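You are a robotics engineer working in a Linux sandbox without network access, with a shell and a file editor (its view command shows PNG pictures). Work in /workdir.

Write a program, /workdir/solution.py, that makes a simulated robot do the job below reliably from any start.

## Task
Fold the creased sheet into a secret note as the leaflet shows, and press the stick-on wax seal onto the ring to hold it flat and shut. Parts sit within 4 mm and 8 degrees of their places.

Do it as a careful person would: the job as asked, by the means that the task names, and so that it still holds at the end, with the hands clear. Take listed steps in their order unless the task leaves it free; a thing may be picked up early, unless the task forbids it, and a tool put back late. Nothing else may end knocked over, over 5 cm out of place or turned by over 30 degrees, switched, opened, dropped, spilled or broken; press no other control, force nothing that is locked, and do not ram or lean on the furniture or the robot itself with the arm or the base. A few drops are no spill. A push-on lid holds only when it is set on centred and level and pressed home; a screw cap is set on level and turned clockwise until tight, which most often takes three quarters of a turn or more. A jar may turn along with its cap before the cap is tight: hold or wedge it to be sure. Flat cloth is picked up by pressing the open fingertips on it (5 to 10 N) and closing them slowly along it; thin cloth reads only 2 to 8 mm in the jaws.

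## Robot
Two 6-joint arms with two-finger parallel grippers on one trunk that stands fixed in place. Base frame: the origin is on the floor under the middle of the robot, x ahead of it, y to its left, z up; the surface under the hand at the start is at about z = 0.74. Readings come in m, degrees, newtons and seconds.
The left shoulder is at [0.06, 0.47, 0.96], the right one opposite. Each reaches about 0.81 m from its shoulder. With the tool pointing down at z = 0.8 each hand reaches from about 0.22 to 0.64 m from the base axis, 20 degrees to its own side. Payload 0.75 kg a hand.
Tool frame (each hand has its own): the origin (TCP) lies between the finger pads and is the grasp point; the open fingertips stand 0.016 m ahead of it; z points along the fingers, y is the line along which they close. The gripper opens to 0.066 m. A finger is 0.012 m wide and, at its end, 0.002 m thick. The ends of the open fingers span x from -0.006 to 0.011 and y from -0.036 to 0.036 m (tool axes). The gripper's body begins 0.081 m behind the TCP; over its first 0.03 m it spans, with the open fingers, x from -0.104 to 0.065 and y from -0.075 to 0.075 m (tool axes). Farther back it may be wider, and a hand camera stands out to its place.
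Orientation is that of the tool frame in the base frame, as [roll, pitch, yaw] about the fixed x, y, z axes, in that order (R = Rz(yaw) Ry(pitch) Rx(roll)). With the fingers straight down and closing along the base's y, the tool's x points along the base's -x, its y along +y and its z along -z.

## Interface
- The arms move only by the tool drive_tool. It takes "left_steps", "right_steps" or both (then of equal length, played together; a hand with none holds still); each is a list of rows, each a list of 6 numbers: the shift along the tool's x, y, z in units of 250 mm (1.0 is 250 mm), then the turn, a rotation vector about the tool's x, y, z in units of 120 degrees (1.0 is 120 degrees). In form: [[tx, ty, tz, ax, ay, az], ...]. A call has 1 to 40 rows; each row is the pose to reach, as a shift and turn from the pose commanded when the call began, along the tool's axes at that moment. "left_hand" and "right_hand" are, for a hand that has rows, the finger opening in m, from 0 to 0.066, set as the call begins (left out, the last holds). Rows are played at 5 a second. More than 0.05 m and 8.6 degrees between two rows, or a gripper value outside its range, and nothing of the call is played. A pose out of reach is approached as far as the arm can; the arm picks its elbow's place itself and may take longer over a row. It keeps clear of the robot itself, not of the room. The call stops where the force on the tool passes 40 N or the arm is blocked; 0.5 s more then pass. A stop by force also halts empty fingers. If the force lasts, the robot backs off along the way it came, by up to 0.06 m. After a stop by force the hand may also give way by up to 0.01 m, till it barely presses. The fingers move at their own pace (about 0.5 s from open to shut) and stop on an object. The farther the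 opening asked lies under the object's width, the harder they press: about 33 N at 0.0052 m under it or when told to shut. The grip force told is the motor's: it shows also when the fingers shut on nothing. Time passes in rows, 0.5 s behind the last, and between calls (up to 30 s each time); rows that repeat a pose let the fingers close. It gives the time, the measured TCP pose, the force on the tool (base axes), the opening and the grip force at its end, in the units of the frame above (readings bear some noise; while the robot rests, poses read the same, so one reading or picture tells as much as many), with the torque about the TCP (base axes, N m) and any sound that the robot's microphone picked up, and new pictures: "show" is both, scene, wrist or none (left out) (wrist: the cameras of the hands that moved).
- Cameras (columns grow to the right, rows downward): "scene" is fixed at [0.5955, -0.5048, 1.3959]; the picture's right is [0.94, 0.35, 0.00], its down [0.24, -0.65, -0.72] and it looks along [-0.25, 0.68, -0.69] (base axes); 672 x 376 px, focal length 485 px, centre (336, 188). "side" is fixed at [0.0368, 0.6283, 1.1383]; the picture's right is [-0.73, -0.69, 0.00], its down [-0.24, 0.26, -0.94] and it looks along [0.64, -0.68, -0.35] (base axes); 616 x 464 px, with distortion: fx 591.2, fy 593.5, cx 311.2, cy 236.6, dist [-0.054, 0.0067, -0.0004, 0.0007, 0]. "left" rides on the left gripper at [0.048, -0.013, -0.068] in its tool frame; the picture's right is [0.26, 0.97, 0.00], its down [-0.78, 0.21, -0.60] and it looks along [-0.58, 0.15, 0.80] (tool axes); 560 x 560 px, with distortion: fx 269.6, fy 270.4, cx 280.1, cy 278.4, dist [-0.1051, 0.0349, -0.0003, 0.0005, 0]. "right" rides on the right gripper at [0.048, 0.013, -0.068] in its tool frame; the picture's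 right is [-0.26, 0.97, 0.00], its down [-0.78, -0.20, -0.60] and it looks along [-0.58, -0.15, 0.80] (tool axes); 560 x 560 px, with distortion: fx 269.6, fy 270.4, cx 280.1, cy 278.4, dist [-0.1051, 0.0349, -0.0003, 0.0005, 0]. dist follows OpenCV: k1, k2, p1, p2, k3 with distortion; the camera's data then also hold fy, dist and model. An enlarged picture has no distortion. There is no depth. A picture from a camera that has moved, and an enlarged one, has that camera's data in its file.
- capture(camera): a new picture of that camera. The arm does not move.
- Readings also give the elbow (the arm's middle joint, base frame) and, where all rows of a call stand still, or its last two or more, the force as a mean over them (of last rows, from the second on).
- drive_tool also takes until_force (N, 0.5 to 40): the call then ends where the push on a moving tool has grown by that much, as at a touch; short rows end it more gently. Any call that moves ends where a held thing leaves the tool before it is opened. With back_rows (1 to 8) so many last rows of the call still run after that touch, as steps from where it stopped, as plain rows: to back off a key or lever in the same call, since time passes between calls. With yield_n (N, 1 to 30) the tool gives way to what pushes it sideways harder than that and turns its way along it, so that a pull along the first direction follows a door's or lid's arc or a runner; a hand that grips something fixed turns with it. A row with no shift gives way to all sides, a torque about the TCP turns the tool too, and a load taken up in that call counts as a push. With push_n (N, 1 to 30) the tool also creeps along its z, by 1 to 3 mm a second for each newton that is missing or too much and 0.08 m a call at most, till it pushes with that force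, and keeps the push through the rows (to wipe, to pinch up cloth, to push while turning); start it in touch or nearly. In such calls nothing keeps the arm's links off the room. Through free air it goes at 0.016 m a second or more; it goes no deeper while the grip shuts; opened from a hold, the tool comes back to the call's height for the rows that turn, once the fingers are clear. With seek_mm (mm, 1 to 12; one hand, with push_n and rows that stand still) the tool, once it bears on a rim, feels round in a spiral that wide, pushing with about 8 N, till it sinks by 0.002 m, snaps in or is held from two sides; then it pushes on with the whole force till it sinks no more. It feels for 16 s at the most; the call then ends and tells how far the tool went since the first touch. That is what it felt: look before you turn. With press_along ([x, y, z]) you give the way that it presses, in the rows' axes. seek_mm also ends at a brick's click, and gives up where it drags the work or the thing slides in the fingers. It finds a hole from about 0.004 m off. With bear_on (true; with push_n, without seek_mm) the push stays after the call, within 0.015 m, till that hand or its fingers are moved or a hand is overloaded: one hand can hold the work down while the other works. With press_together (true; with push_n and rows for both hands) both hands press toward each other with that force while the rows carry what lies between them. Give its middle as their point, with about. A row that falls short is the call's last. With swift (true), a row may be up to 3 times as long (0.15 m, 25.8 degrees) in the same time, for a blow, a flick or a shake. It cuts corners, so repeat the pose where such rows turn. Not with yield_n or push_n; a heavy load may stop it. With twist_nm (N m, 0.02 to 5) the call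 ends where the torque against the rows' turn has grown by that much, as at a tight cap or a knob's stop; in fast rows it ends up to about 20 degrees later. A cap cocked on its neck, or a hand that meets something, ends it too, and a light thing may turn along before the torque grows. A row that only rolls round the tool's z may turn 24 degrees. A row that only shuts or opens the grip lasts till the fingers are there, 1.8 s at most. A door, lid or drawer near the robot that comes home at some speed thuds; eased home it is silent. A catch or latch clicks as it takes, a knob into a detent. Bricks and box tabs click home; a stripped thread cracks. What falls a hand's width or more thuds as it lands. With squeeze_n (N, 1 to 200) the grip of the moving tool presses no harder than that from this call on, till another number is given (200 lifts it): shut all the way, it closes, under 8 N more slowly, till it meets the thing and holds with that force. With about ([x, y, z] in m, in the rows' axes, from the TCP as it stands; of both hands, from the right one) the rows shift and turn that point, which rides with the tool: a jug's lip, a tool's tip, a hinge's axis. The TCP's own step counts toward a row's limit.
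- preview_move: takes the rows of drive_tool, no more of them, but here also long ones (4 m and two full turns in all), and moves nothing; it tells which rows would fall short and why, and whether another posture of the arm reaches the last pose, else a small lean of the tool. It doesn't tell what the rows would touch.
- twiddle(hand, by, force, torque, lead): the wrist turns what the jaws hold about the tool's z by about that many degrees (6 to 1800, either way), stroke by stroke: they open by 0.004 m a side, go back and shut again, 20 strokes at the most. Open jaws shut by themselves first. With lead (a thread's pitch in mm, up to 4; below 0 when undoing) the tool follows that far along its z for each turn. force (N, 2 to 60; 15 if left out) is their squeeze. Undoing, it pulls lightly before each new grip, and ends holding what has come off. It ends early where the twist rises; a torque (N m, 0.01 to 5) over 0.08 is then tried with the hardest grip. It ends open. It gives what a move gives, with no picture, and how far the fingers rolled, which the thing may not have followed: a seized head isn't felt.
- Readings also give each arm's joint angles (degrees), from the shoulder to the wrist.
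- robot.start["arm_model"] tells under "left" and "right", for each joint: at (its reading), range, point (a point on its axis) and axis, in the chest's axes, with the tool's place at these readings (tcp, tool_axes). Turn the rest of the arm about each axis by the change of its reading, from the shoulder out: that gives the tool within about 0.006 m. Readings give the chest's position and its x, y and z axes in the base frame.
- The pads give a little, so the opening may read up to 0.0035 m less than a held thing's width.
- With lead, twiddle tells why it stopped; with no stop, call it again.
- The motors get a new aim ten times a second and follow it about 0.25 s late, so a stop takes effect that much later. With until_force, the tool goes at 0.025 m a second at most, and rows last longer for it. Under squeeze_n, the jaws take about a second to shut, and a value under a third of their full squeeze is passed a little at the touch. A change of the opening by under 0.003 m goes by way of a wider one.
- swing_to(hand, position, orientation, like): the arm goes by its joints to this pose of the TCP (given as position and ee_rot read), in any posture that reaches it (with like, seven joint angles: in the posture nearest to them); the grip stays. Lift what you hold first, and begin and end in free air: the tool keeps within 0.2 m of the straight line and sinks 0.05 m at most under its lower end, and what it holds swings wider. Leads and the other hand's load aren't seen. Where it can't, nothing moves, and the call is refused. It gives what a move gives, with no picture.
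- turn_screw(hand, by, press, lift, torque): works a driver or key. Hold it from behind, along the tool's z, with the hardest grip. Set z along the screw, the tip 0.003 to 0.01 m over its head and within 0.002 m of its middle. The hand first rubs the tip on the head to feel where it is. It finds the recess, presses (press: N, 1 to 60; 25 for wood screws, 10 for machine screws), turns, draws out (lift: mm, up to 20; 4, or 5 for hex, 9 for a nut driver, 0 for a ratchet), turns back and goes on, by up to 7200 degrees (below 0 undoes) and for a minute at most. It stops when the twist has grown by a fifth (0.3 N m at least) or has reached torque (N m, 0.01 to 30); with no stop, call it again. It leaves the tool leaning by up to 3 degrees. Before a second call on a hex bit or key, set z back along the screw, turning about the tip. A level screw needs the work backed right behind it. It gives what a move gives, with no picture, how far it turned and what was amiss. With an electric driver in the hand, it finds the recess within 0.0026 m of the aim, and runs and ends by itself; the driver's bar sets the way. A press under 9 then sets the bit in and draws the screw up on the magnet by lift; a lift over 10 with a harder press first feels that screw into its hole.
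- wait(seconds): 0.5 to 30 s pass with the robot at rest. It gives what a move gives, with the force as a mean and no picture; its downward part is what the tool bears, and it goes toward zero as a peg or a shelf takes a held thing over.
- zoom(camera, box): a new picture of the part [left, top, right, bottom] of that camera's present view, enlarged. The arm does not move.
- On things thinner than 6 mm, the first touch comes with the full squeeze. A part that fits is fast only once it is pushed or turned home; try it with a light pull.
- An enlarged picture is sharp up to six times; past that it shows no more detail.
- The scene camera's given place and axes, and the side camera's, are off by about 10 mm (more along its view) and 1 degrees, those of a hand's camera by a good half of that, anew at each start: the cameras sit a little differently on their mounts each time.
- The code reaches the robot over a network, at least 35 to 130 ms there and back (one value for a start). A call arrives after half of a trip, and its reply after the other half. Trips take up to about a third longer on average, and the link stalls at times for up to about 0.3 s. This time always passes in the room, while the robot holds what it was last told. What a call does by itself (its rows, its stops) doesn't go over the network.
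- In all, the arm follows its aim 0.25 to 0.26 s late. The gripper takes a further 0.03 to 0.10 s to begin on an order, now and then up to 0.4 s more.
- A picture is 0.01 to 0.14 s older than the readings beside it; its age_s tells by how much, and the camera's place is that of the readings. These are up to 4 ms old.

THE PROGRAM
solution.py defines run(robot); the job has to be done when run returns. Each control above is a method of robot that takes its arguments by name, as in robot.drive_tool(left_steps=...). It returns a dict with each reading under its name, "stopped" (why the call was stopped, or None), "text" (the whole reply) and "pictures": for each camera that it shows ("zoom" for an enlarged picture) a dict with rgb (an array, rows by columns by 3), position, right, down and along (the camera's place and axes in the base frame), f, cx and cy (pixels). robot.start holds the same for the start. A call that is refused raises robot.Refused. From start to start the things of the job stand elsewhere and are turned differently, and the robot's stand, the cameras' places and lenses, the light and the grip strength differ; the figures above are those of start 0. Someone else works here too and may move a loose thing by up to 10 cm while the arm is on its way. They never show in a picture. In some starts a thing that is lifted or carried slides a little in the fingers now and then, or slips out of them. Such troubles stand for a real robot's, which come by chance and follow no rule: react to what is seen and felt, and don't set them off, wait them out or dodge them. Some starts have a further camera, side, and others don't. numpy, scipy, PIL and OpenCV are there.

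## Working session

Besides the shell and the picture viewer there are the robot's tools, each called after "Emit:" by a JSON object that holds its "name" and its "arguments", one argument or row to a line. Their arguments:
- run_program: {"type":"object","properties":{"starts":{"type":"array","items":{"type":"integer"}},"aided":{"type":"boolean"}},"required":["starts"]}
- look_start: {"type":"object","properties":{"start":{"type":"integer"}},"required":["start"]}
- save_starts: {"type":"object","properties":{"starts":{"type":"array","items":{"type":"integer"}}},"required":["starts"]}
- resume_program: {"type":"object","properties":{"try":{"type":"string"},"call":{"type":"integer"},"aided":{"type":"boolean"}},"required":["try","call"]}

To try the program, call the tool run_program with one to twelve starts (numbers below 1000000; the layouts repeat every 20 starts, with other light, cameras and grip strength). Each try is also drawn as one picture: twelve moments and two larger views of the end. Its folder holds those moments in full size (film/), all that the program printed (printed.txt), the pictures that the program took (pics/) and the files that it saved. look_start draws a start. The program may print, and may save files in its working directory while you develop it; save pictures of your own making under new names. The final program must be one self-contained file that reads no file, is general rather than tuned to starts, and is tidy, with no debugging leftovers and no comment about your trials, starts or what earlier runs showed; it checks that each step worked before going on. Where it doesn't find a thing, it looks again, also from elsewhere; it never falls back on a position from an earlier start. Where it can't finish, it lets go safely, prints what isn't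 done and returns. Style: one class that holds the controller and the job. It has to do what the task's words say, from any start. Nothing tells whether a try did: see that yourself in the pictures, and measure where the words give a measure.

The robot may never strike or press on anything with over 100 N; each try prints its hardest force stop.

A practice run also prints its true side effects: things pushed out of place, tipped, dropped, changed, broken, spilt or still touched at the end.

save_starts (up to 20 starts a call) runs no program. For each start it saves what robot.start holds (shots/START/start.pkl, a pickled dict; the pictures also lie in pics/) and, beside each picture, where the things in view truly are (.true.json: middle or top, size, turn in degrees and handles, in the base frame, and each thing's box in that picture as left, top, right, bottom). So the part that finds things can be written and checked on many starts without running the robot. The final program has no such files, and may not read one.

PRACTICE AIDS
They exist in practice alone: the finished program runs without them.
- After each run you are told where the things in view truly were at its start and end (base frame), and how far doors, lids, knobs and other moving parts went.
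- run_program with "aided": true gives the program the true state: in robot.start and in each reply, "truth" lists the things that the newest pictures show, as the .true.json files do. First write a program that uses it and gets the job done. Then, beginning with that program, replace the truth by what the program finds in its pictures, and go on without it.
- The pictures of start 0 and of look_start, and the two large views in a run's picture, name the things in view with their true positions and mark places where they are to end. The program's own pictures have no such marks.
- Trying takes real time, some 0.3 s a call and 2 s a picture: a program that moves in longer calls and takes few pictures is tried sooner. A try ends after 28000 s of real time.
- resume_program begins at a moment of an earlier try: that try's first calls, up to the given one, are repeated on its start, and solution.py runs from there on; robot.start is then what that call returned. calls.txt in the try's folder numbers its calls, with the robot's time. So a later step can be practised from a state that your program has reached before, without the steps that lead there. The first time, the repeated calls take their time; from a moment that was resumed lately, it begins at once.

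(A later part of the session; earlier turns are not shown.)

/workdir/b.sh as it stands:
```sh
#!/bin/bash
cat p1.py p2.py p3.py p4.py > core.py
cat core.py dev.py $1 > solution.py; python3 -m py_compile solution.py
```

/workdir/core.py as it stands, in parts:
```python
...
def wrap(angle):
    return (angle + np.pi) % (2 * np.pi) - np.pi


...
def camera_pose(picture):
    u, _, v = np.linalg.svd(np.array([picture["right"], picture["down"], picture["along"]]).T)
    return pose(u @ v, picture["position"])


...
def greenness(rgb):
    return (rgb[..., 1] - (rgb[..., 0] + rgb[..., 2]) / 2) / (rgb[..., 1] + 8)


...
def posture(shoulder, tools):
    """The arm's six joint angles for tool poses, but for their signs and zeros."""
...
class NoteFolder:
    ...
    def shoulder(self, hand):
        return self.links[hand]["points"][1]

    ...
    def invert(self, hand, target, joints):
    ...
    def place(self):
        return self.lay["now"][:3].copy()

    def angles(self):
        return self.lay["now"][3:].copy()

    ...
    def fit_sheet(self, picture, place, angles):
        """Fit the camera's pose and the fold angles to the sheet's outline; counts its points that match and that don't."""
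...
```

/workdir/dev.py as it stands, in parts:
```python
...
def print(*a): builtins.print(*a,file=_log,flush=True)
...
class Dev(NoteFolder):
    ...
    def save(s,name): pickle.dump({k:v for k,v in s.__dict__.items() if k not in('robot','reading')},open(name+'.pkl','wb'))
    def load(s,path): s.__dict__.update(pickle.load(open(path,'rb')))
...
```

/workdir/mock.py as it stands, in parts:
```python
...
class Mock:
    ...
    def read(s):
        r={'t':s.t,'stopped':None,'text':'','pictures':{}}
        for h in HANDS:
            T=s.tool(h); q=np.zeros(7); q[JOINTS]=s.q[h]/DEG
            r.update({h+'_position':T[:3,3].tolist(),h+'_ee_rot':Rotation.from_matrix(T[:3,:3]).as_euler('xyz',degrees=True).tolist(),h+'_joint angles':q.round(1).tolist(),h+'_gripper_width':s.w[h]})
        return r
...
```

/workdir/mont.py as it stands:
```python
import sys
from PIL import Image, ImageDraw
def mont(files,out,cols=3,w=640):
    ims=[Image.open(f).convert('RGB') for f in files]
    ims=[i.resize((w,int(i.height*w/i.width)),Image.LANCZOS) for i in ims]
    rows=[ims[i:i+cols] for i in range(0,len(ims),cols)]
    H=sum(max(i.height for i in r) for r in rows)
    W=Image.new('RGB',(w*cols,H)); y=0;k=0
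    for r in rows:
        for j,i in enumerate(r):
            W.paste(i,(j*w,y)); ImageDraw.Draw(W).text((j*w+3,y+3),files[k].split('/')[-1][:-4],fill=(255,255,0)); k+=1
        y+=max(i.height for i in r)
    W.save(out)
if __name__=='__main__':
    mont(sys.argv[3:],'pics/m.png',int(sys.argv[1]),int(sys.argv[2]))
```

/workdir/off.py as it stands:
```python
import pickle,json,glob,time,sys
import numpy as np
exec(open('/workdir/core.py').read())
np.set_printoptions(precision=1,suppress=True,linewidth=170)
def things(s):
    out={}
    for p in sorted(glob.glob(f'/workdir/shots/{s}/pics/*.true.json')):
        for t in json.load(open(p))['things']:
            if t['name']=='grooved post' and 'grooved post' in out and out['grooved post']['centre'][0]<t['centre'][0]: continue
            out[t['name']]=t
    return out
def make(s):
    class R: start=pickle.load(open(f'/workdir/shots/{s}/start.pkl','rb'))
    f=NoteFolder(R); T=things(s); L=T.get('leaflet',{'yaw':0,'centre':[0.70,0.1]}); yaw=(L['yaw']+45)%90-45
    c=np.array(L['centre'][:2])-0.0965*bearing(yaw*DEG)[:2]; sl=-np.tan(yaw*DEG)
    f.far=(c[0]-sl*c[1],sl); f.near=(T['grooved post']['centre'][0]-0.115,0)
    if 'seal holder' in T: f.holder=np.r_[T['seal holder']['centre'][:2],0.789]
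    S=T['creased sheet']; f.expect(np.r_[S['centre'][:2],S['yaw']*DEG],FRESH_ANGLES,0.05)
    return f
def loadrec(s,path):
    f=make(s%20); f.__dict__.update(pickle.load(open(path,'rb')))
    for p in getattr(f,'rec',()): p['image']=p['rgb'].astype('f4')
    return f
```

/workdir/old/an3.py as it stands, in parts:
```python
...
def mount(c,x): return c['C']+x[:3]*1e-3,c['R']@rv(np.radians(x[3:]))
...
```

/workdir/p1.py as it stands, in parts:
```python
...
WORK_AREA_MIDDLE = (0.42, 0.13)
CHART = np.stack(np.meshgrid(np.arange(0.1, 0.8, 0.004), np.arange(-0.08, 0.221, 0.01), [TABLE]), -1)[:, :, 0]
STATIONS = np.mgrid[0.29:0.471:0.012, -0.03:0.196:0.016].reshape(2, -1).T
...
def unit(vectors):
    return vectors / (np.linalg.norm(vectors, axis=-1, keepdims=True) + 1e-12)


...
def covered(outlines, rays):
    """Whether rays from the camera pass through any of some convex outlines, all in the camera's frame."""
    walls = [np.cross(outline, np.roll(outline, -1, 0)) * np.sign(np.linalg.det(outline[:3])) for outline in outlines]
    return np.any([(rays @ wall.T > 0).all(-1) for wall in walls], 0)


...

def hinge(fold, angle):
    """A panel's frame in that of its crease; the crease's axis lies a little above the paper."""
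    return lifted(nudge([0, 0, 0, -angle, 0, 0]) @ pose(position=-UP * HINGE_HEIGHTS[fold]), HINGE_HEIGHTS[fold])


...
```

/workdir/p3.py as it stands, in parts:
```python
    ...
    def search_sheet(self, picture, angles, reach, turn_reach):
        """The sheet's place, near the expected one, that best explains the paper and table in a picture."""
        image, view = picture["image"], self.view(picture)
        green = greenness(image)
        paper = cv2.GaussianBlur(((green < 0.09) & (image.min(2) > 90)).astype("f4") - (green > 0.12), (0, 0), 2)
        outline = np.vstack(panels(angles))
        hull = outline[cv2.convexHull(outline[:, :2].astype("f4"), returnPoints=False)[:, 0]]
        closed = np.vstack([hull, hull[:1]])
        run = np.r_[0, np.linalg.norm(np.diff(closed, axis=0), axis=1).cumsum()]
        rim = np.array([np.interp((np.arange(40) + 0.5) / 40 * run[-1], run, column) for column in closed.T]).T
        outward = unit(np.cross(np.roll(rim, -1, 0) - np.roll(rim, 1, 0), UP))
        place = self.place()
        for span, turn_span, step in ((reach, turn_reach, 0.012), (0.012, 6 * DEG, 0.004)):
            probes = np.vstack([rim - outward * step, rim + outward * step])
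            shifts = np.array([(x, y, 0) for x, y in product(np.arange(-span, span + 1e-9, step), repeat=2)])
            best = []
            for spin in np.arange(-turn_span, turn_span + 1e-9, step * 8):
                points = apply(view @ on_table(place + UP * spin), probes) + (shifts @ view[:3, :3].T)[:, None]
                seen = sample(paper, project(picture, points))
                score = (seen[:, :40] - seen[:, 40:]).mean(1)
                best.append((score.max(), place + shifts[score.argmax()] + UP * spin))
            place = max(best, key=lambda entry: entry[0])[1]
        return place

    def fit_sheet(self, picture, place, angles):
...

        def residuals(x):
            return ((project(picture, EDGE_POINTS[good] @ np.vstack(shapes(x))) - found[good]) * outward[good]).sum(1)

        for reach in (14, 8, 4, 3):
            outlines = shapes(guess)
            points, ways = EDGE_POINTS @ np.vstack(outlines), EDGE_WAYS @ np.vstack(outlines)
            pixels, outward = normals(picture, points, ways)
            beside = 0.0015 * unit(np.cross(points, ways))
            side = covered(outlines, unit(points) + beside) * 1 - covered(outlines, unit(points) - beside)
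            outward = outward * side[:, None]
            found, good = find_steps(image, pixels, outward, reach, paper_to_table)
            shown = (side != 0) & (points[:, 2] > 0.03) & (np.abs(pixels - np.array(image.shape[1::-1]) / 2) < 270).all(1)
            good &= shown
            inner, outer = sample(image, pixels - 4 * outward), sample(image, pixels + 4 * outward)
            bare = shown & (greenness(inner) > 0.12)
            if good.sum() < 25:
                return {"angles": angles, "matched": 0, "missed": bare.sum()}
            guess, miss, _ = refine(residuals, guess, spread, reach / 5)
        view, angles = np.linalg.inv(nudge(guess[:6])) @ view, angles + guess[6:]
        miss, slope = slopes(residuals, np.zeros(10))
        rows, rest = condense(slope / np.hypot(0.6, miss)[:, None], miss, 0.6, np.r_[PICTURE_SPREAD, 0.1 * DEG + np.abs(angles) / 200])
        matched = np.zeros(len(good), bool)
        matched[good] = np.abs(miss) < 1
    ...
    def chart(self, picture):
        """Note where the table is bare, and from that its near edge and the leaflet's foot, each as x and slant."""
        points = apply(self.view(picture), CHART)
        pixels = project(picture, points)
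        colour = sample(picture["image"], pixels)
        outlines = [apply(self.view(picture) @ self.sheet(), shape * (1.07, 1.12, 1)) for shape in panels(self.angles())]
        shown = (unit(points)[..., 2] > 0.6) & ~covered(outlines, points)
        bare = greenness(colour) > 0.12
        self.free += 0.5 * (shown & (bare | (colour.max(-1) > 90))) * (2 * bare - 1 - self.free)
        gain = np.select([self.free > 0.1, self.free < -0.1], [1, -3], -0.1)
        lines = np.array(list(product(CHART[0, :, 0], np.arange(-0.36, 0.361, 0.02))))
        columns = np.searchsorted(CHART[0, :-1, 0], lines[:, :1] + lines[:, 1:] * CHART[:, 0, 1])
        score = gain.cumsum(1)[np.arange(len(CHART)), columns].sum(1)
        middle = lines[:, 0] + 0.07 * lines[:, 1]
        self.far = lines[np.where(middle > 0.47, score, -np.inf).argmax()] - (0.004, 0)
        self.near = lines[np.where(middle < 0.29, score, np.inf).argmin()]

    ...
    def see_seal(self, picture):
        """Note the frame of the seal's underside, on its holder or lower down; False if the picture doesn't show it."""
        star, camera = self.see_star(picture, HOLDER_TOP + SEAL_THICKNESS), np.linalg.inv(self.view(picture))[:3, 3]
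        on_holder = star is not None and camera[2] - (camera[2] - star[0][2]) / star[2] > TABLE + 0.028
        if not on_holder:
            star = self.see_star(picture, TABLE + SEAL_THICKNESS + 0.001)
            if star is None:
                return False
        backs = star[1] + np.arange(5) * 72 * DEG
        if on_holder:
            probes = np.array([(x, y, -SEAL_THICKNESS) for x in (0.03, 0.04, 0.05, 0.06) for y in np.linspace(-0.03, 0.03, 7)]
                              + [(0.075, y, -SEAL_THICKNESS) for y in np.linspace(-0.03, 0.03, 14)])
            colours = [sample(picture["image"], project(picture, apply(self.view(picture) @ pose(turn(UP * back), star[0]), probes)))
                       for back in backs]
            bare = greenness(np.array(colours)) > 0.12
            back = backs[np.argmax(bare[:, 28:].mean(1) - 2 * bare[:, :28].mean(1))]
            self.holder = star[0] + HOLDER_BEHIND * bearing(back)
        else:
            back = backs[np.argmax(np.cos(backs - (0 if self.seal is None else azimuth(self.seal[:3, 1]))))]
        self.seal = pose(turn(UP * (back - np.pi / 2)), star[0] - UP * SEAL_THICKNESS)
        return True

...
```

```bash
cd /workdir; ls; ls runs | tail -12; ls runs/034*; cat t10.py
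```

```text
__pycache__
b.sh
core.py
dev.py
ex1.py
ex2.py
ex3.py
ex4.py
exlib.py
last.sh
lg.sh
mk.sh
mock.py
mont.py
off.py
old
p1.py
p2.py
p3.py
p4.py
pics
plt.py
runs
shots
sm.sh
solution.py
start0
t1.py
t10.py
t11.py
t12.py
t2.py
t3.py
t4.py
t5.py
t6.py
t7.py
t8.py
t9.py
top.py
027_start9
028_start9
029_start9
030_start9
031_start9
032_start12
032_start9
033_start12
034_start20
034_start27
034_start36
034_start37
runs/034_start20:
calls.txt
f0_136.pkl
f0_150.pkl
f0_164.pkl
f0_177.pkl
f0_190.pkl
f0_204.pkl
f0_217.pkl
f0_83.pkl
film
film.png
log.txt
marks.txt
pics
printed.txt
rec_122.pkl
rec_21.pkl
solution.py

runs/034_start27:
calls.txt
f0_82.pkl
f1_217.pkl
f1_310.pkl
f2_391.pkl
f2_440.pkl
f3_527.pkl
film
film.png
log.txt
marks.txt
pics
printed.txt
rec_131.pkl
rec_18.pkl
rec_21.pkl
rec_217.pkl
rec_310.pkl
rec_391.pkl
rec_527.pkl
solution.py

runs/034_start36:
calls.txt
f0_167.pkl
f0_191.pkl
f0_216.pkl
f0_240.pkl
f0_265.pkl
f0_289.pkl
f0_314.pkl
f0_85.pkl
film
film.png
log.txt
marks.txt
pics
printed.txt
rec_20.pkl
rec_23.pkl
solution.py

runs/034_start37:
calls.txt
f0_175.pkl
f0_187.pkl
f0_199.pkl
f0_212.pkl
f0_224.pkl
f0_236.pkl
f0_81.pkl
f0_97.pkl
film
film.png
log.txt
marks.txt
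pics
printed.txt
rec_146.pkl
rec_18.pkl
solution.py
exec(open('off.py').read())
def parts(f,h,T,op):
    j=f.rough_joints(h,T); sl=np.minimum(j-SAFE_JOINTS[0],SAFE_JOINTS[1]-j); c,r=hand_balls(T,op); cl=f.clearance(c)-r
    a=np.unravel_index(sl.argmin(),sl.shape); b=np.unravel_index(cl.argmin(),cl.shape)
    return 'J%d@%d %.0f  B%d@%d %.0f'%(a[1],a[0],sl.min()*100,b[1],b[0],cl.min()*1e3)
for s in map(int,sys.argv[1:]):
  f=make(s)
  for step in (1,2):
    for yaw in (-15,0,15):
        P=stations(yaw*DEG); m,_=f.plan(step,P); p=P[m.argmax()]; _,(hold,lift,press)=f.plan(step,[p]); S=on_table(p); w=WORKER[step]
        ang=np.where(np.arange(4)<step,PRESSED_ANGLES,f.angles())
        print(s,step,yaw,'%.1f n%d'%(m.max()*1e3,(m>ENOUGH).sum()),p[:2]*1e3,'sheet %.0f'%(f.sheet_room(p,ang)*1e3),'| hold',parts(f,OTHER[w],S@hold,0),'| lift',parts(f,w,S@lift,WIDE),'gap %.0f'%(hand_gap(lift,WIDE,hold[1],0)*1e3),'| press',parts(f,w,S@press,0),'gap %.0f'%(hand_gap(press,0,hold[1],0)*1e3))
```

```bash
cd /workdir; sed -n 62,82p p2.py; cat runs/034_start27/log.txt | cut -c1-170; python3 - <<'E'
import json,glob
for s in range(20):
    T={}
    for p in sorted(glob.glob(f'shots/{s}/pics/*.true.json')):
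        for t in json.load(open(p))['things']: T.setdefault(t['name'],t)
    S=T['creased sheet']; print(s,S['centre'][:2],S['yaw'],T.get('seal holder',{}).get('centre'),T.get('leaflet',{}).get('centre'),T.get('leaflet',{}).get('yaw'), 'side' if glob.glob(f'shots/{s}/pics/*side.png') else '')
E
```

```text
    under, options = max(angles[fold] - 12 * DEG, 0.42 * angles[fold]), []
    for along, skew, facing, last_lean in product(alongs, skews, (1, -1), (25, 40)):
        back = (skew - 90) * DEG
        arc = [tip_at(on_arc(along, radius, angle), attitude(back + facing * np.pi / 2, lean * DEG, back), facing * WIDE / 2)
               for angle, lean in zip(np.linspace(under, 160 * DEG, 7), (45, 35 / 2 + last_lean / 2, *[last_lean] * 5))]
        start = shifted(arc[0], bearing(back) * 0.034)
        options.append([lifted(start, 0.05), start, *arc, lifted(arc[3], 0.05)])
    return crease_frames(angles)[fold] @ np.array(options)


def press_options(fold, angles):
    """Ways to push a standing panel down with shut fingers set across the crease, and the first and last spot to press."""
    radius, span = ((0.04, 0.03), (0.026, 0.01), (0.026, 0.01), (0.034, 0.025))[fold]
    alongs = {FLAP: (0, -0.05, 0.05), HEM: (0, -0.05, 0.05, -0.09, 0.09)}.get(fold, (0,))
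    options = []
    for along, (lean, swing), heading in product(alongs, ((12, 0), (20, 0), (20, -50), (20, 50)), (-90, 90, -65, -115, 65, 115)):
        rotation = attitude(heading * DEG, lean * DEG, (swing - 90) * DEG)
        push = [tip_at(on_arc(along, *at), rotation) for at in np.linspace((radius, 50 * DEG), (0.018, 160 * DEG), 5)]
        start = shifted(push[0], (0, -0.015, 0))
        spots = [touch((along + side * span, 0.0045, 0), rotation) for side in (-1, 1)]
        options.append([lifted(start, 0.05), start, *push, *spots, lifted(spots[1], 0.05)])
  not recognised 230/0
t21 locate 221/1 E [18. 16. 17. 20.] [490.  78. 171.] | T 18 16 16 20 (480 78 172)
t48 calibrate left n7 fingers 5 far [716.   0.] near [ 208. -340.] E [18. 16. 16. 19.] [490.  79. 172.] | T 18 16 16 20 (480 78 172)
t80 calibrate right n13 fingers 5 far [716. -20.] near [ 148. -340.] E [18. 16. 16. 20.] [487.  77. 172.] | T 18 16 16 20 (480 78 172)
t82 find_seal [ 497.9 -183.   -78.4] z785 holder [ 529.2 -176.5] | TS [0.493, -0.181, 0.787] -78.0 0 
  confirm left 141/0 sur 4 d [-0.2 -0.3  0. ]
t118 turn_sheet [446.  34.   0.] -> [422.  66.   0.] fold 0 | T 50 16 16 19 (417 85 1)
  views [('141/2', [51.0, 16.0, 18.0, 20.0]), ('155/0', [50.0, 18.0, 16.0, 19.0])]
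t131 locate 155/0 E [50. 16. 16. 19.] [424.  82.   1.] | T 50 16 16 19 (417 85 1)
  confirm left 100/17 sur 11 d [-0.3 -0.1  0. ]
t143 bring 0 margin 17.9 | T 50 16 16 19 (417 85 1)
  confirm right 198/10 sur 6 d [ 0.1 -0.1  0. ]
t203 fold 0 | T 175 16 16 19 (417 83 0)
  views [('176/2', [174.0, 15.0, 15.0, 21.0]), ('138/5', [174.0, 16.0, 15.0, 19.0])]
t217 locate 138/5 E [174.  15.  15.  20.] [423.  82.   0.] | T 174 16 16 19 (416 84 0)
  confirm right 68/16 sur -1 d [0. 0. 0.]
t234 bring 1 margin 17.2 | T 180 16 16 19 (415 83 0)
  confirm left 171/14 sur 10 d [0.9 1.9 0.4]
t288 fold 1 | T 180 95 16 19 (416 78 3)
  views [('189/2', [173.0, 96.0, 11.0, 20.0]), ('139/7', [174.0, 95.0, 13.0, 19.0])]
  new lay, surprise 273 139/7 E [173.  96.  11.  20.] [422.  77.   3.] | T 175 95 16 19 (415 78 3)
t310 locate 139/7 E [173.  95.  12.  20.] [423.  76.   3.] | T 175 95 16 19 (415 78 3)
  confirm right 67/13 sur 9 d [-0.3  0.2  0.3]
t326 bring 1 margin 18.0 | T 180 95 16 19 (414 77 3)
t370 fold 1 | T 180 162 16 19 (413 77 3)
  views [('173/5', [173.0, 163.0, 12.0, 20.0]), ('139/5', [172.0, 162.0, 11.0, 19.0])]
t391 locate 139/5 E [173. 163.  12.  20.] [421.  75.   3.] | T 175 162 16 19 (413 76 3)
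  confirm left 87/12 sur 13 d [-0.1  0.4  0.1]
t410 drag [338.  178.    2.6] | T 175 162 16 19 (332 175 4)
t414 locate 138/4 E [173. 163.  13.  19.] [342. 174.   4.] | T 175 162 16 19 (332 175 4)
  confirm right 79/15 sur 2 d [ 0.4 -0.6 -0.2]
!! t429 bear RuntimeError('the right hand was stopped: out of reach') | T 180 162 16 19 (332 175 4)
  new lay, surprise 213 141/3 E [173. 162.  12.  20.] [338. 163.   4.] | T 175 162 16 19 (329 165 5)
t440 locate 141/3 E [173. 162.  12.  20.] [338. 163.   4.] | T 175 162 16 19 (329 165 5)
  confirm right 54/26 sur -1 d [0. 0. 0.]
t452 bring 2 margin 20.0 | T 180 162 16 19 (328 164 5)
  confirm left 81/7 sur 7 d [1.4 0.6 0.2]
t505 fold 2 | T 180 162 162 19 (329 162 5)
  views [('143/2', [174.0, 165.0, 163.0, 20.0]), ('143/1', [174.0, 162.0, 162.0, 20.0])]
t527 locate 143/1 E [173. 164. 163.  20.] [338. 161.   5.] | T 174 162 162 19 (329 162 5)
  confirm right 105/0 sur 22 d [0.3 0.7 0.3]
t542 bring 3 margin 20.0 | T - - - - (284 281 149)
!! t546 confirm RuntimeError('the sheet has been moved') | T - - - - (284 281 149)
  confirm left 0/155 sur -1 d [0. 0. 0.]
  not recognised 0/93
  not recognised 0/91
  not recognised 0/112
  not recognised 0/32
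  not recognised 0/92
!! t576 locate RuntimeError('the sheet was not found') | T - - - - (284 281 149)
  not recognised 0/93
  not recognised 0/93
  not recognised 0/111
  not recognised 0/36
  not recognised 0/13
!! t600 locate RuntimeError('the sheet was not found') | T - - - - (284 281 149)
  not recognised 0/93
  not recognised 0/93
  not recognised 0/107
  not recognised 0/37
  not recognised 0/83
!! t624 locate RuntimeError('the sheet was not found') | T - - - - (284 281 149)
  not recognised 0/94
  not recognised 0/91
  not recognised 0/125
  not recognised 0/35
  not recognised 0/92
!! t648 locate RuntimeError('the sheet was not found') | T - - - - (284 281 149)
  not recognised 0/93
  not recognised 0/93
  not recognised 0/131
  not recognised 0/32
  not recognised 0/90
!! t672 locate RuntimeError('the sheet was not found') | T - - - - (284 281 149)
  not recognised 0/93
  not recognised 0/93
  not recognised 0/116
  not recognised 0/31
  not recognised 0/92
!! t697 locate RuntimeError('the sheet was not found') | T - - - - (284 281 149)
  not recognised 0/93
  not recognised 0/91
  not recognised 0/110
  not recognised 0/39
  not recognised 0/92
!! t721 locate RuntimeError('the sheet was not found') | T - - - - (284 281 149)
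Not done: hem, seal (the sheet was not found).
END t727 | T - - - - (284 281 149) | TS [0.493, -0.181, 0.787] -78.0 0 real 384
0 [0.486, 0.108] 97.0 [0.531, -0.133, 0.762] [0.728, 0.113, 0.873] -86.0 side
1 [0.404, 0.055] -58.0 [0.418, -0.23, 0.762] [0.681, -0.048, 0.873] -98.0 side
2 [0.408, 0.105] -143.0 [0.438, -0.113, 0.762] [0.755, 0.173, 0.873] -92.0 side
3 [0.438, 0.161] -94.0 [0.304, -0.163, 0.762] [0.687, -0.059, 0.873] -88.0 side
4 [0.398, 0.091] -115.0 [0.471, -0.131, 0.762] [0.685, 0.014, 0.873] -78.0 side
5 [0.427, 0.241] -71.0 [0.409, -0.142, 0.762] [0.668, -0.014, 0.873] -99.0 side
6 [0.41, 0.028] -90.0 [0.468, -0.171, 0.762] [0.634, 0.122, 0.873] -81.0 side
7 [0.48, 0.078] 172.0 [0.523, -0.175, 0.762] None None side
8 [0.427, 0.132] -112.0 [0.444, -0.119, 0.762] [0.674, 0.103, 0.873] -83.0 side
9 [0.424, 0.106] -24.0 [0.464, -0.165, 0.762] None None side
10 [0.455, 0.061] -50.0 [0.383, -0.179, 0.762] [0.799, -0.019, 0.873] -84.0 side
11 [0.396, 0.058] -110.0 [0.546, -0.173, 0.762] [0.732, 0.09, 0.873] -86.0 side
12 [0.467, 0.042] -92.0 [0.375, -0.217, 0.762] [0.706, 0.005, 0.873] -89.0 side
13 [0.416, 0.124] -102.0 [0.391, -0.122, 0.762] [0.671, 0.085, 0.873] -82.0 side
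14 [0.437, 0.124] -96.0 [0.405, -0.128, 0.762] [0.64, 0.04, 0.873] -97.0 side
15 [0.408, 0.175] 105.0 [0.414, -0.157, 0.762] [0.662, -0.042, 0.873] -86.0 side
16 [0.364, 0.035] -91.0 [0.348, -0.243, 0.762] [0.614, -0.008, 0.873] -79.0 side
17 [0.383, 0.138] 93.0 [0.474, -0.163, 0.762] [0.719, 0.061, 0.873] -74.0 side
18 [0.367, 0.074] -95.0 [0.506, -0.094, 0.762] [0.695, -0.014, 0.873] -91.0 side
19 [0.412, 0.103] 9.0 [0.445, -0.096, 0.762] None None side
```

```bash
cd /workdir; python3 mont.py 4 1800 $(for s in 0 1 2 3 4 5 6 7 8 9 10 11 12 13 14 15 16 17 18 19; do ls shots/$s/pics/*scene.png; done)
```

```text
(no output)
```

View /workdir/pics/m.png

```text
read_image /workdir/pics/m.png failed: ret.returncode=1, ret.stderr=b'convert: the picture is 7200x5035 pixels; each side may be at most 4096\n'
```

```bash
cd /workdir; cat mont.py; python3 mont.py 4 480 $(for s in 0 1 2 3 4 5 6 7 8 9 10 11 12 13 14 15 16 17 18 19; do ls shots/$s/pics/*scene.png; done)
```

```text
import sys
from PIL import Image, ImageDraw
def mont(files,out,cols=3,w=640):
    ims=[Image.open(f).convert('RGB') for f in files]
    ims=[i.resize((w,int(i.height*w/i.width)),Image.LANCZOS) for i in ims]
    rows=[ims[i:i+cols] for i in range(0,len(ims),cols)]
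    H=sum(max(i.height for i in r) for r in rows)
    W=Image.new('RGB',(w*cols,H)); y=0;k=0
    for r in rows:
        for j,i in enumerate(r):
            W.paste(i,(j*w,y)); ImageDraw.Draw(W).text((j*w+3,y+3),files[k].split('/')[-1][:-4],fill=(255,255,0)); k+=1
        y+=max(i.height for i in r)
    W.save(out)
if __name__=='__main__':
    mont(sys.argv[3:],'pics/m.png',int(sys.argv[1]),int(sys.argv[2]))
```

View /workdir/pics/m.png

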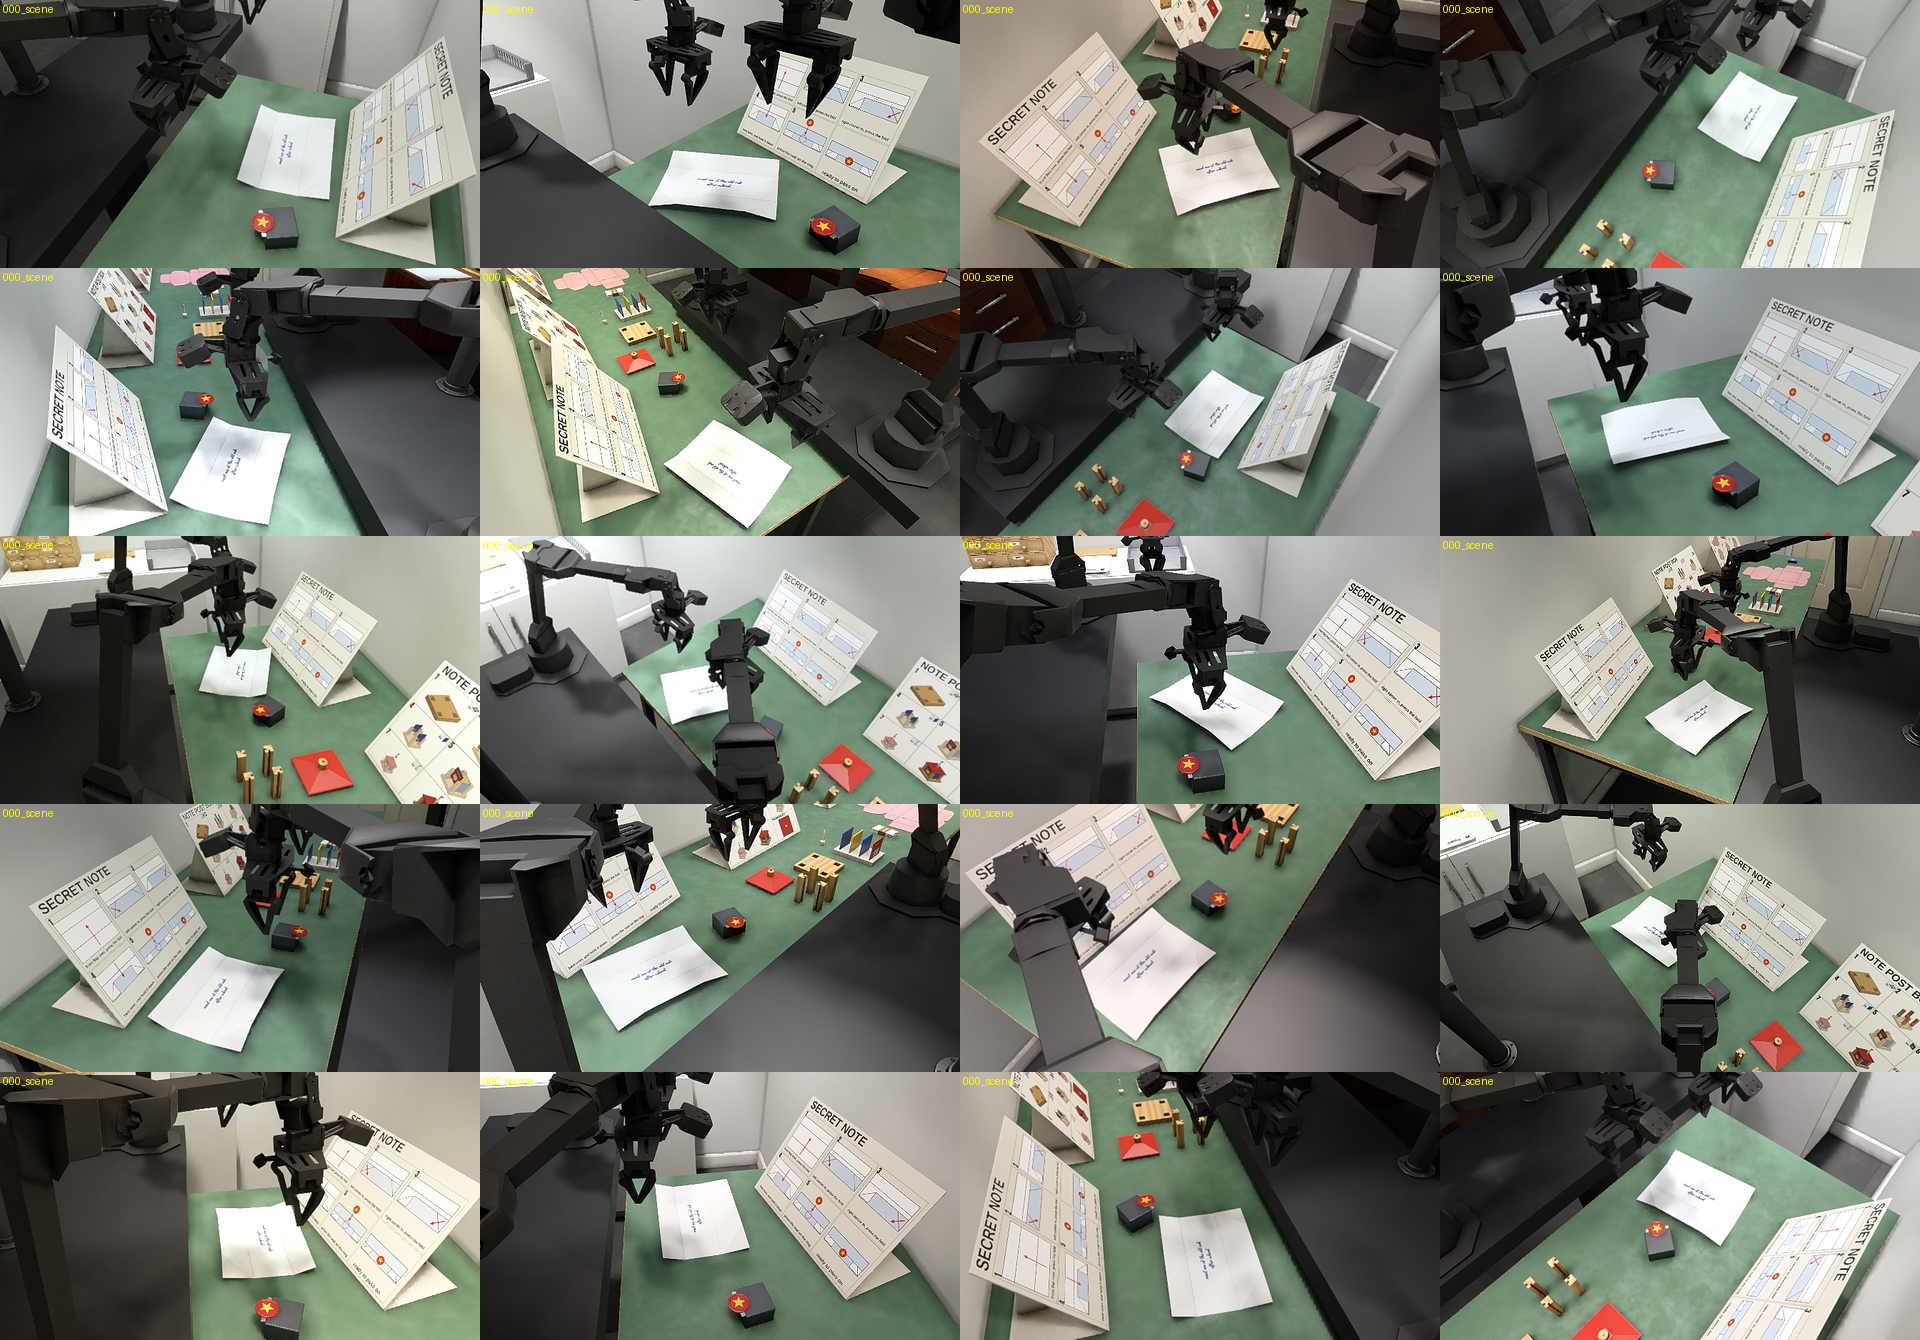

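```bash
cd /workdir; for s in 20 27 36 37; do ls runs/034_start$s/pics | grep png | tr '\n' ' ' | cut -c1-700; echo; done; cat runs/034_start20/pics/$(ls runs/034_start20/pics | grep json | sed -n 8p)
```

```text
000_left.png 000_right.png 000_scene.png 000_side.png 013_left.png 017_left.png 020_left.png 022_left.png 025_left.png 027_left.png 031_left.png 037_right.png 039_right.png 042_right.png 044_right.png 047_right.png 051_right.png 053_right.png 057_left.png 073_left.png 076_left.png 079_left.png 083_left.png 085_left.png 089_left.png 092_left.png 096_left.png 098_left.png 102_left.png 104_left.png 108_left.png 110_left.png 114_left.png 116_left.png 120_left.png 122_left.png 

000_left.png 000_right.png 000_scene.png 000_side.png 012_left.png 014_left.png 017_left.png 019_left.png 022_left.png 024_left.png 027_left.png 031_left.png 038_right.png 040_right.png 043_right.png 045_right.png 048_right.png 052_right.png 054_right.png 058_left.png 075_left.png 079_left.png 083_left.png 088_right.png 125_left.png 129_left.png 134_right.png 140_left.png 174_left.png 177_left.png 182_right.png 214_left.png 217_left.png 219_left.png 230_left.png 234_right.png 245_left.png 249_right.png 255_left.png 284_left.png 288_left.png 292_right.png 296_left.png 303_left.png 305_left.png 307_left.png 309_left.png 311_left.png 315_left.png 318_left.png 320_left.png 322_left.png 324_left.

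000_left.png 000_right.png 000_scene.png 000_side.png 013_left.png 015_left.png 018_left.png 020_left.png 023_left.png 025_left.png 028_left.png 032_left.png 036_right.png 038_right.png 041_right.png 043_right.png 046_right.png 050_right.png 052_right.png 056_left.png 066_left.png 069_left.png 083_left.png 085_left.png 095_left.png 101_right.png 107_left.png 113_right.png 119_left.png 125_right.png 131_left.png 137_right.png 143_left.png 149_right.png 154_left.png 160_right.png 166_left.png 171_right.png 177_left.png 183_right.png 

000_left.png 000_right.png 000_scene.png 000_side.png 012_left.png 016_left.png 019_left.png 021_left.png 024_left.png 026_left.png 030_left.png 036_right.png 038_right.png 041_right.png 043_right.png 046_right.png 050_right.png 052_right.png 056_left.png 060_left.png 063_left.png 074_left.png 077_left.png 088_left.png 092_left.png 094_left.png 105_left.png 107_left.png 111_left.png 113_left.png 117_left.png 119_left.png 123_left.png 125_left.png 129_left.png 131_left.png 135_left.png 137_left.png 141_left.png 143_left.png 

{"position": [0.4427, 0.2286, 0.9147], "right": [0.1921, 0.8402, -0.5072], "down": [0.7762, 0.1861, 0.6024], "along": [0.6005, -0.5094, -0.6165], "f": 269.6, "cx": 280.1, "cy": 278.4, "fy": 270.4, "dist": [-0.1051, 0.0349, -0.0003, 0.0005, 0], "model": "radial", "age_s": 0.037}
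```

```bash
cd /workdir; cat > t13.py <<'E'
exec(open('off.py').read())
from PIL import Image
fs=['034_start20/pics/085_left','034_start36/pics/101_right','034_start37/pics/107_left','034_start27/pics/234_right','034_start20/pics/020_left','034_start36/pics/020_left','034_start37/pics/019_left','034_start27/pics/022_left']
rows=[]
for n in fs:
    im=np.array(Image.open('runs/'+n+'.png').convert('RGB')).astype('f4'); g=greenness(im)
    lab=np.zeros_like(im); lab[g>0.12]=(0,160,0); lab[(g>0.12)&(im[...,1]<60)]=(200,200,0); lab[(g>0.12)&(im[...,1]<40)]=(255,0,0); lab[(g<0.09)&(im.min(2)>90)]=255
    rows.append(np.vstack([im,lab]))
W=np.vstack([np.hstack(rows[:4]),np.hstack(rows[4:])]).astype('u1')
Image.fromarray(W).resize((1500,1500)).save('pics/m.png')
E
python3 t13.py
```

```text
(no output)
```

View /workdir/pics/m.png

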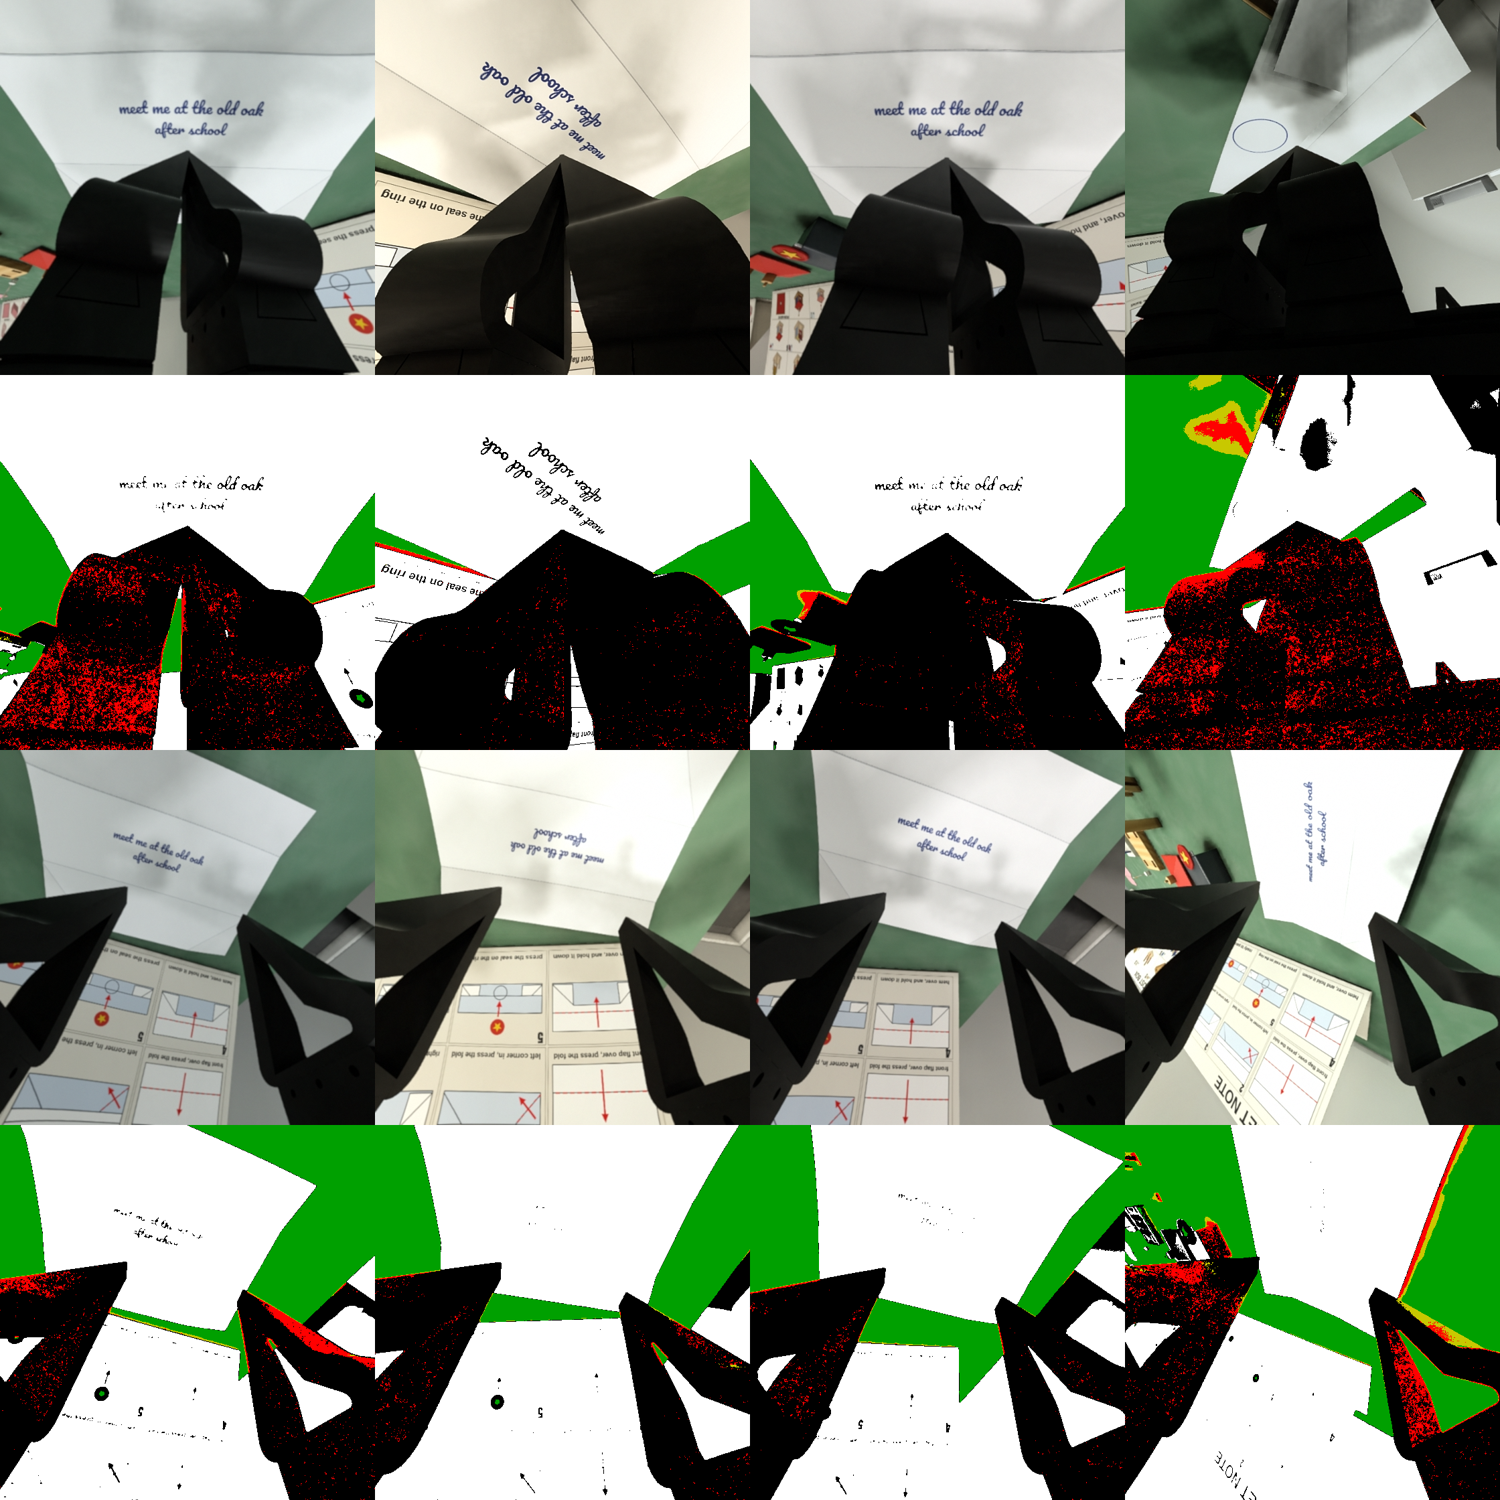

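```bash
cd /workdir; cat >> off.py <<'E'
from PIL import Image
def loadpic(f,path):
    hand='left' if 'left' in path.split('/')[-1] else 'right'
    p=dict(json.load(open(path+'.json')),hand=hand); p['rgb']=np.array(Image.open(path+'.png').convert('RGB')); p['image']=p['rgb'].astype('f4')
    tool=camera_pose(p)@np.linalg.inv(f.mount[hand]); L=f.links[hand]
    p['joints']=f.invert(hand,tool,wrap(L['zeros']+L['signs']*posture(f.shoulder(hand),tool)))
    return p
def grid(ims,cols,w=450,out='pics/m.png'):
    ims=[cv2.resize(np.clip(i,0,255).astype('u1'),(w,int(w*i.shape[0]/i.shape[1])),interpolation=cv2.INTER_AREA) for i in ims]
    while len(ims)%cols: ims.append(ims[0]*0)
    Image.fromarray(np.vstack([np.hstack(ims[i:i+cols]) for i in range(0,len(ims),cols)])).save(out)
E
cat > t14.py <<'E'
exec(open('off.py').read())
import sys
def trace(f,p):
    L={}
    def tr(fr,ev,arg):
        if fr.f_code.co_name!='fit_sheet': return None
        def loc(fr,ev,arg):
            if ev=='return': L.update(fr.f_locals)
            return loc
        return loc
    sys.settrace(tr); g=f.fit_sheet(p,f.place(),f.angles()); sys.settrace(None); return g,L
ims=[]
for s,st,pic in [(20,'f0_136','085_left'),(36,'f0_167','101_right'),(37,'f0_175','107_left'),(27,'f2_440','249_right')]:
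    f=loadrec(s,f'runs/034_start{s}/{st}.pkl'); p=loadpic(f,f'runs/034_start{s}/pics/{pic}')
    g,L=trace(f,p); im=p['rgb'].copy(); print(g['matched'],g['missed'])
    for i,px in enumerate(L['pixels']):
        if not L['shown'][i]: continue
        c=(0,255,0) if L['matched'][i] else (255,0,0) if L['bare'][i] else (255,0,255) if L['good'][i] else (0,0,255) if L['beyond'][i] else (255,255,0)
        cv2.circle(im,tuple(int(v) for v in px),2,c,-1)
    ims.append(im)
grid(ims,4,450)
E
python3 t14.py
```

```text
59 47
42 31
69 49
54 26
```

View /workdir/pics/m.png

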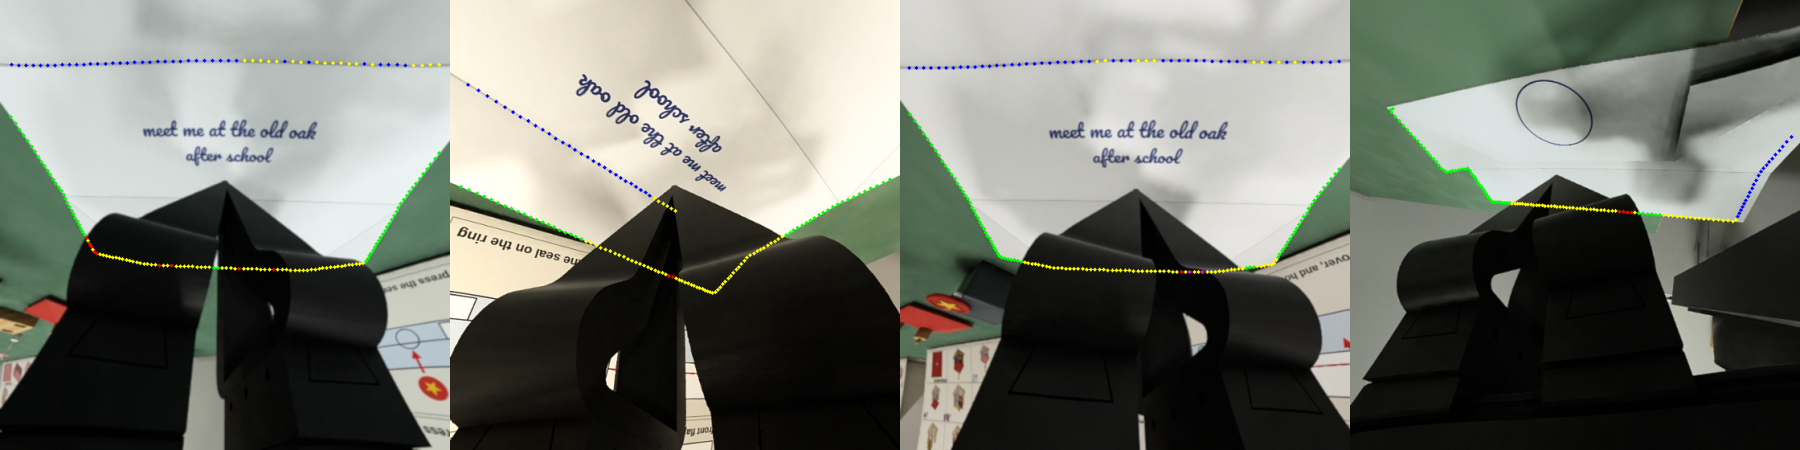

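```bash
cd /workdir; python3 - <<'E'
import re
s=open('p3.py').read()
s=s.replace('''            beside = 0.0015 * unit(np.cross(points, ways))
            side = covered(outlines, unit(points) + beside) * 1 - covered(outlines, unit(points) - beside)
''','''            beside = np.array([0.0015, 0.018])[:, None, None] * unit(np.cross(points, ways))
            side = covered(outlines, unit(points) + beside).any(0) * 1 - covered(outlines, unit(points) - beside).any(0)
''')
s=s.replace("bare = shown & (greenness(inner) > 0.12)","bare = shown & is_table(inner)")
s=s.replace('''        green = greenness(image)
        paper = cv2.GaussianBlur(((green < 0.09) & (image.min(2) > 90)).astype("f4") - (green > 0.12), (0, 0), 2)
''','''        paper = cv2.GaussianBlur(((greenness(image) < 0.09) & (image.min(2) > 90)).astype("f4") - is_table(image), (0, 0), 2)
''')
s=s.replace("bare = greenness(colour) > 0.12","bare = is_table(colour)").replace("bare = greenness(np.array(colours)) > 0.12","bare = is_table(np.array(colours))")
open('p3.py','w').write(s)
s=open('p1.py').read()
s=s.replace('''def hinge(fold''','''def is_table(rgb):
    return (greenness(rgb) > 0.12) & (rgb[..., 1] > 45)


def hinge(fold''')
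s=s.replace("np.arange(-0.08, 0.221, 0.01)","np.arange(-0.08, 0.381, 0.01)")
open('p1.py','w').write(s)
E
./b.sh; python3 t14.py
cat > t15.py <<'E'
exec(open('off.py').read())
ims=[]
for run,s in [('034',20),('034',27),('034',36),('034',37),('033',12)]:
    d=f'runs/{run}_start{s}'; st=sorted(glob.glob(d+'/f0_*.pkl'),key=lambda n:int(n.split('_')[-1][:-4]))[0]
    f=loadrec(s,st); f.free=np.zeros(CHART.shape[:2])
    for n in sorted(glob.glob(d+'/pics/*.png'))[4:17]:
        f.chart(loadpic(f,n[:-4]))
    g=make(s%20); print(s,np.array(f.far)*1e3,np.array(g.far)*1e3,np.array(f.near)*1e3,np.array(g.near)*1e3)
    im=np.dstack([np.maximum(-f.free,0)*255,np.maximum(f.free,0)*255,0*f.free]); ims.append(cv2.resize(im,(525,352),interpolation=cv2.INTER_NEAREST)[::-1])
grid(ims,3,525)
E
python3 t15.py
```

```text
59 0
42 0
69 2
54 22
20 [640. -80.] [639.2 -69.9] [192.  20.] [200.   0.]
27 [692. 300.] [603.5  -0. ] [244.  20.] [250.   0.]
36 [ 492. -360.] [ 514.1 -194.4] [264. 360.] [150.   0.]
37 [ 624. -360.] [ 636.1 -286.7] [148. 360.] [200.   0.]
12 [ 492. -360.] [609.6 -17.5] [140. 360.] [200.   0.]
```

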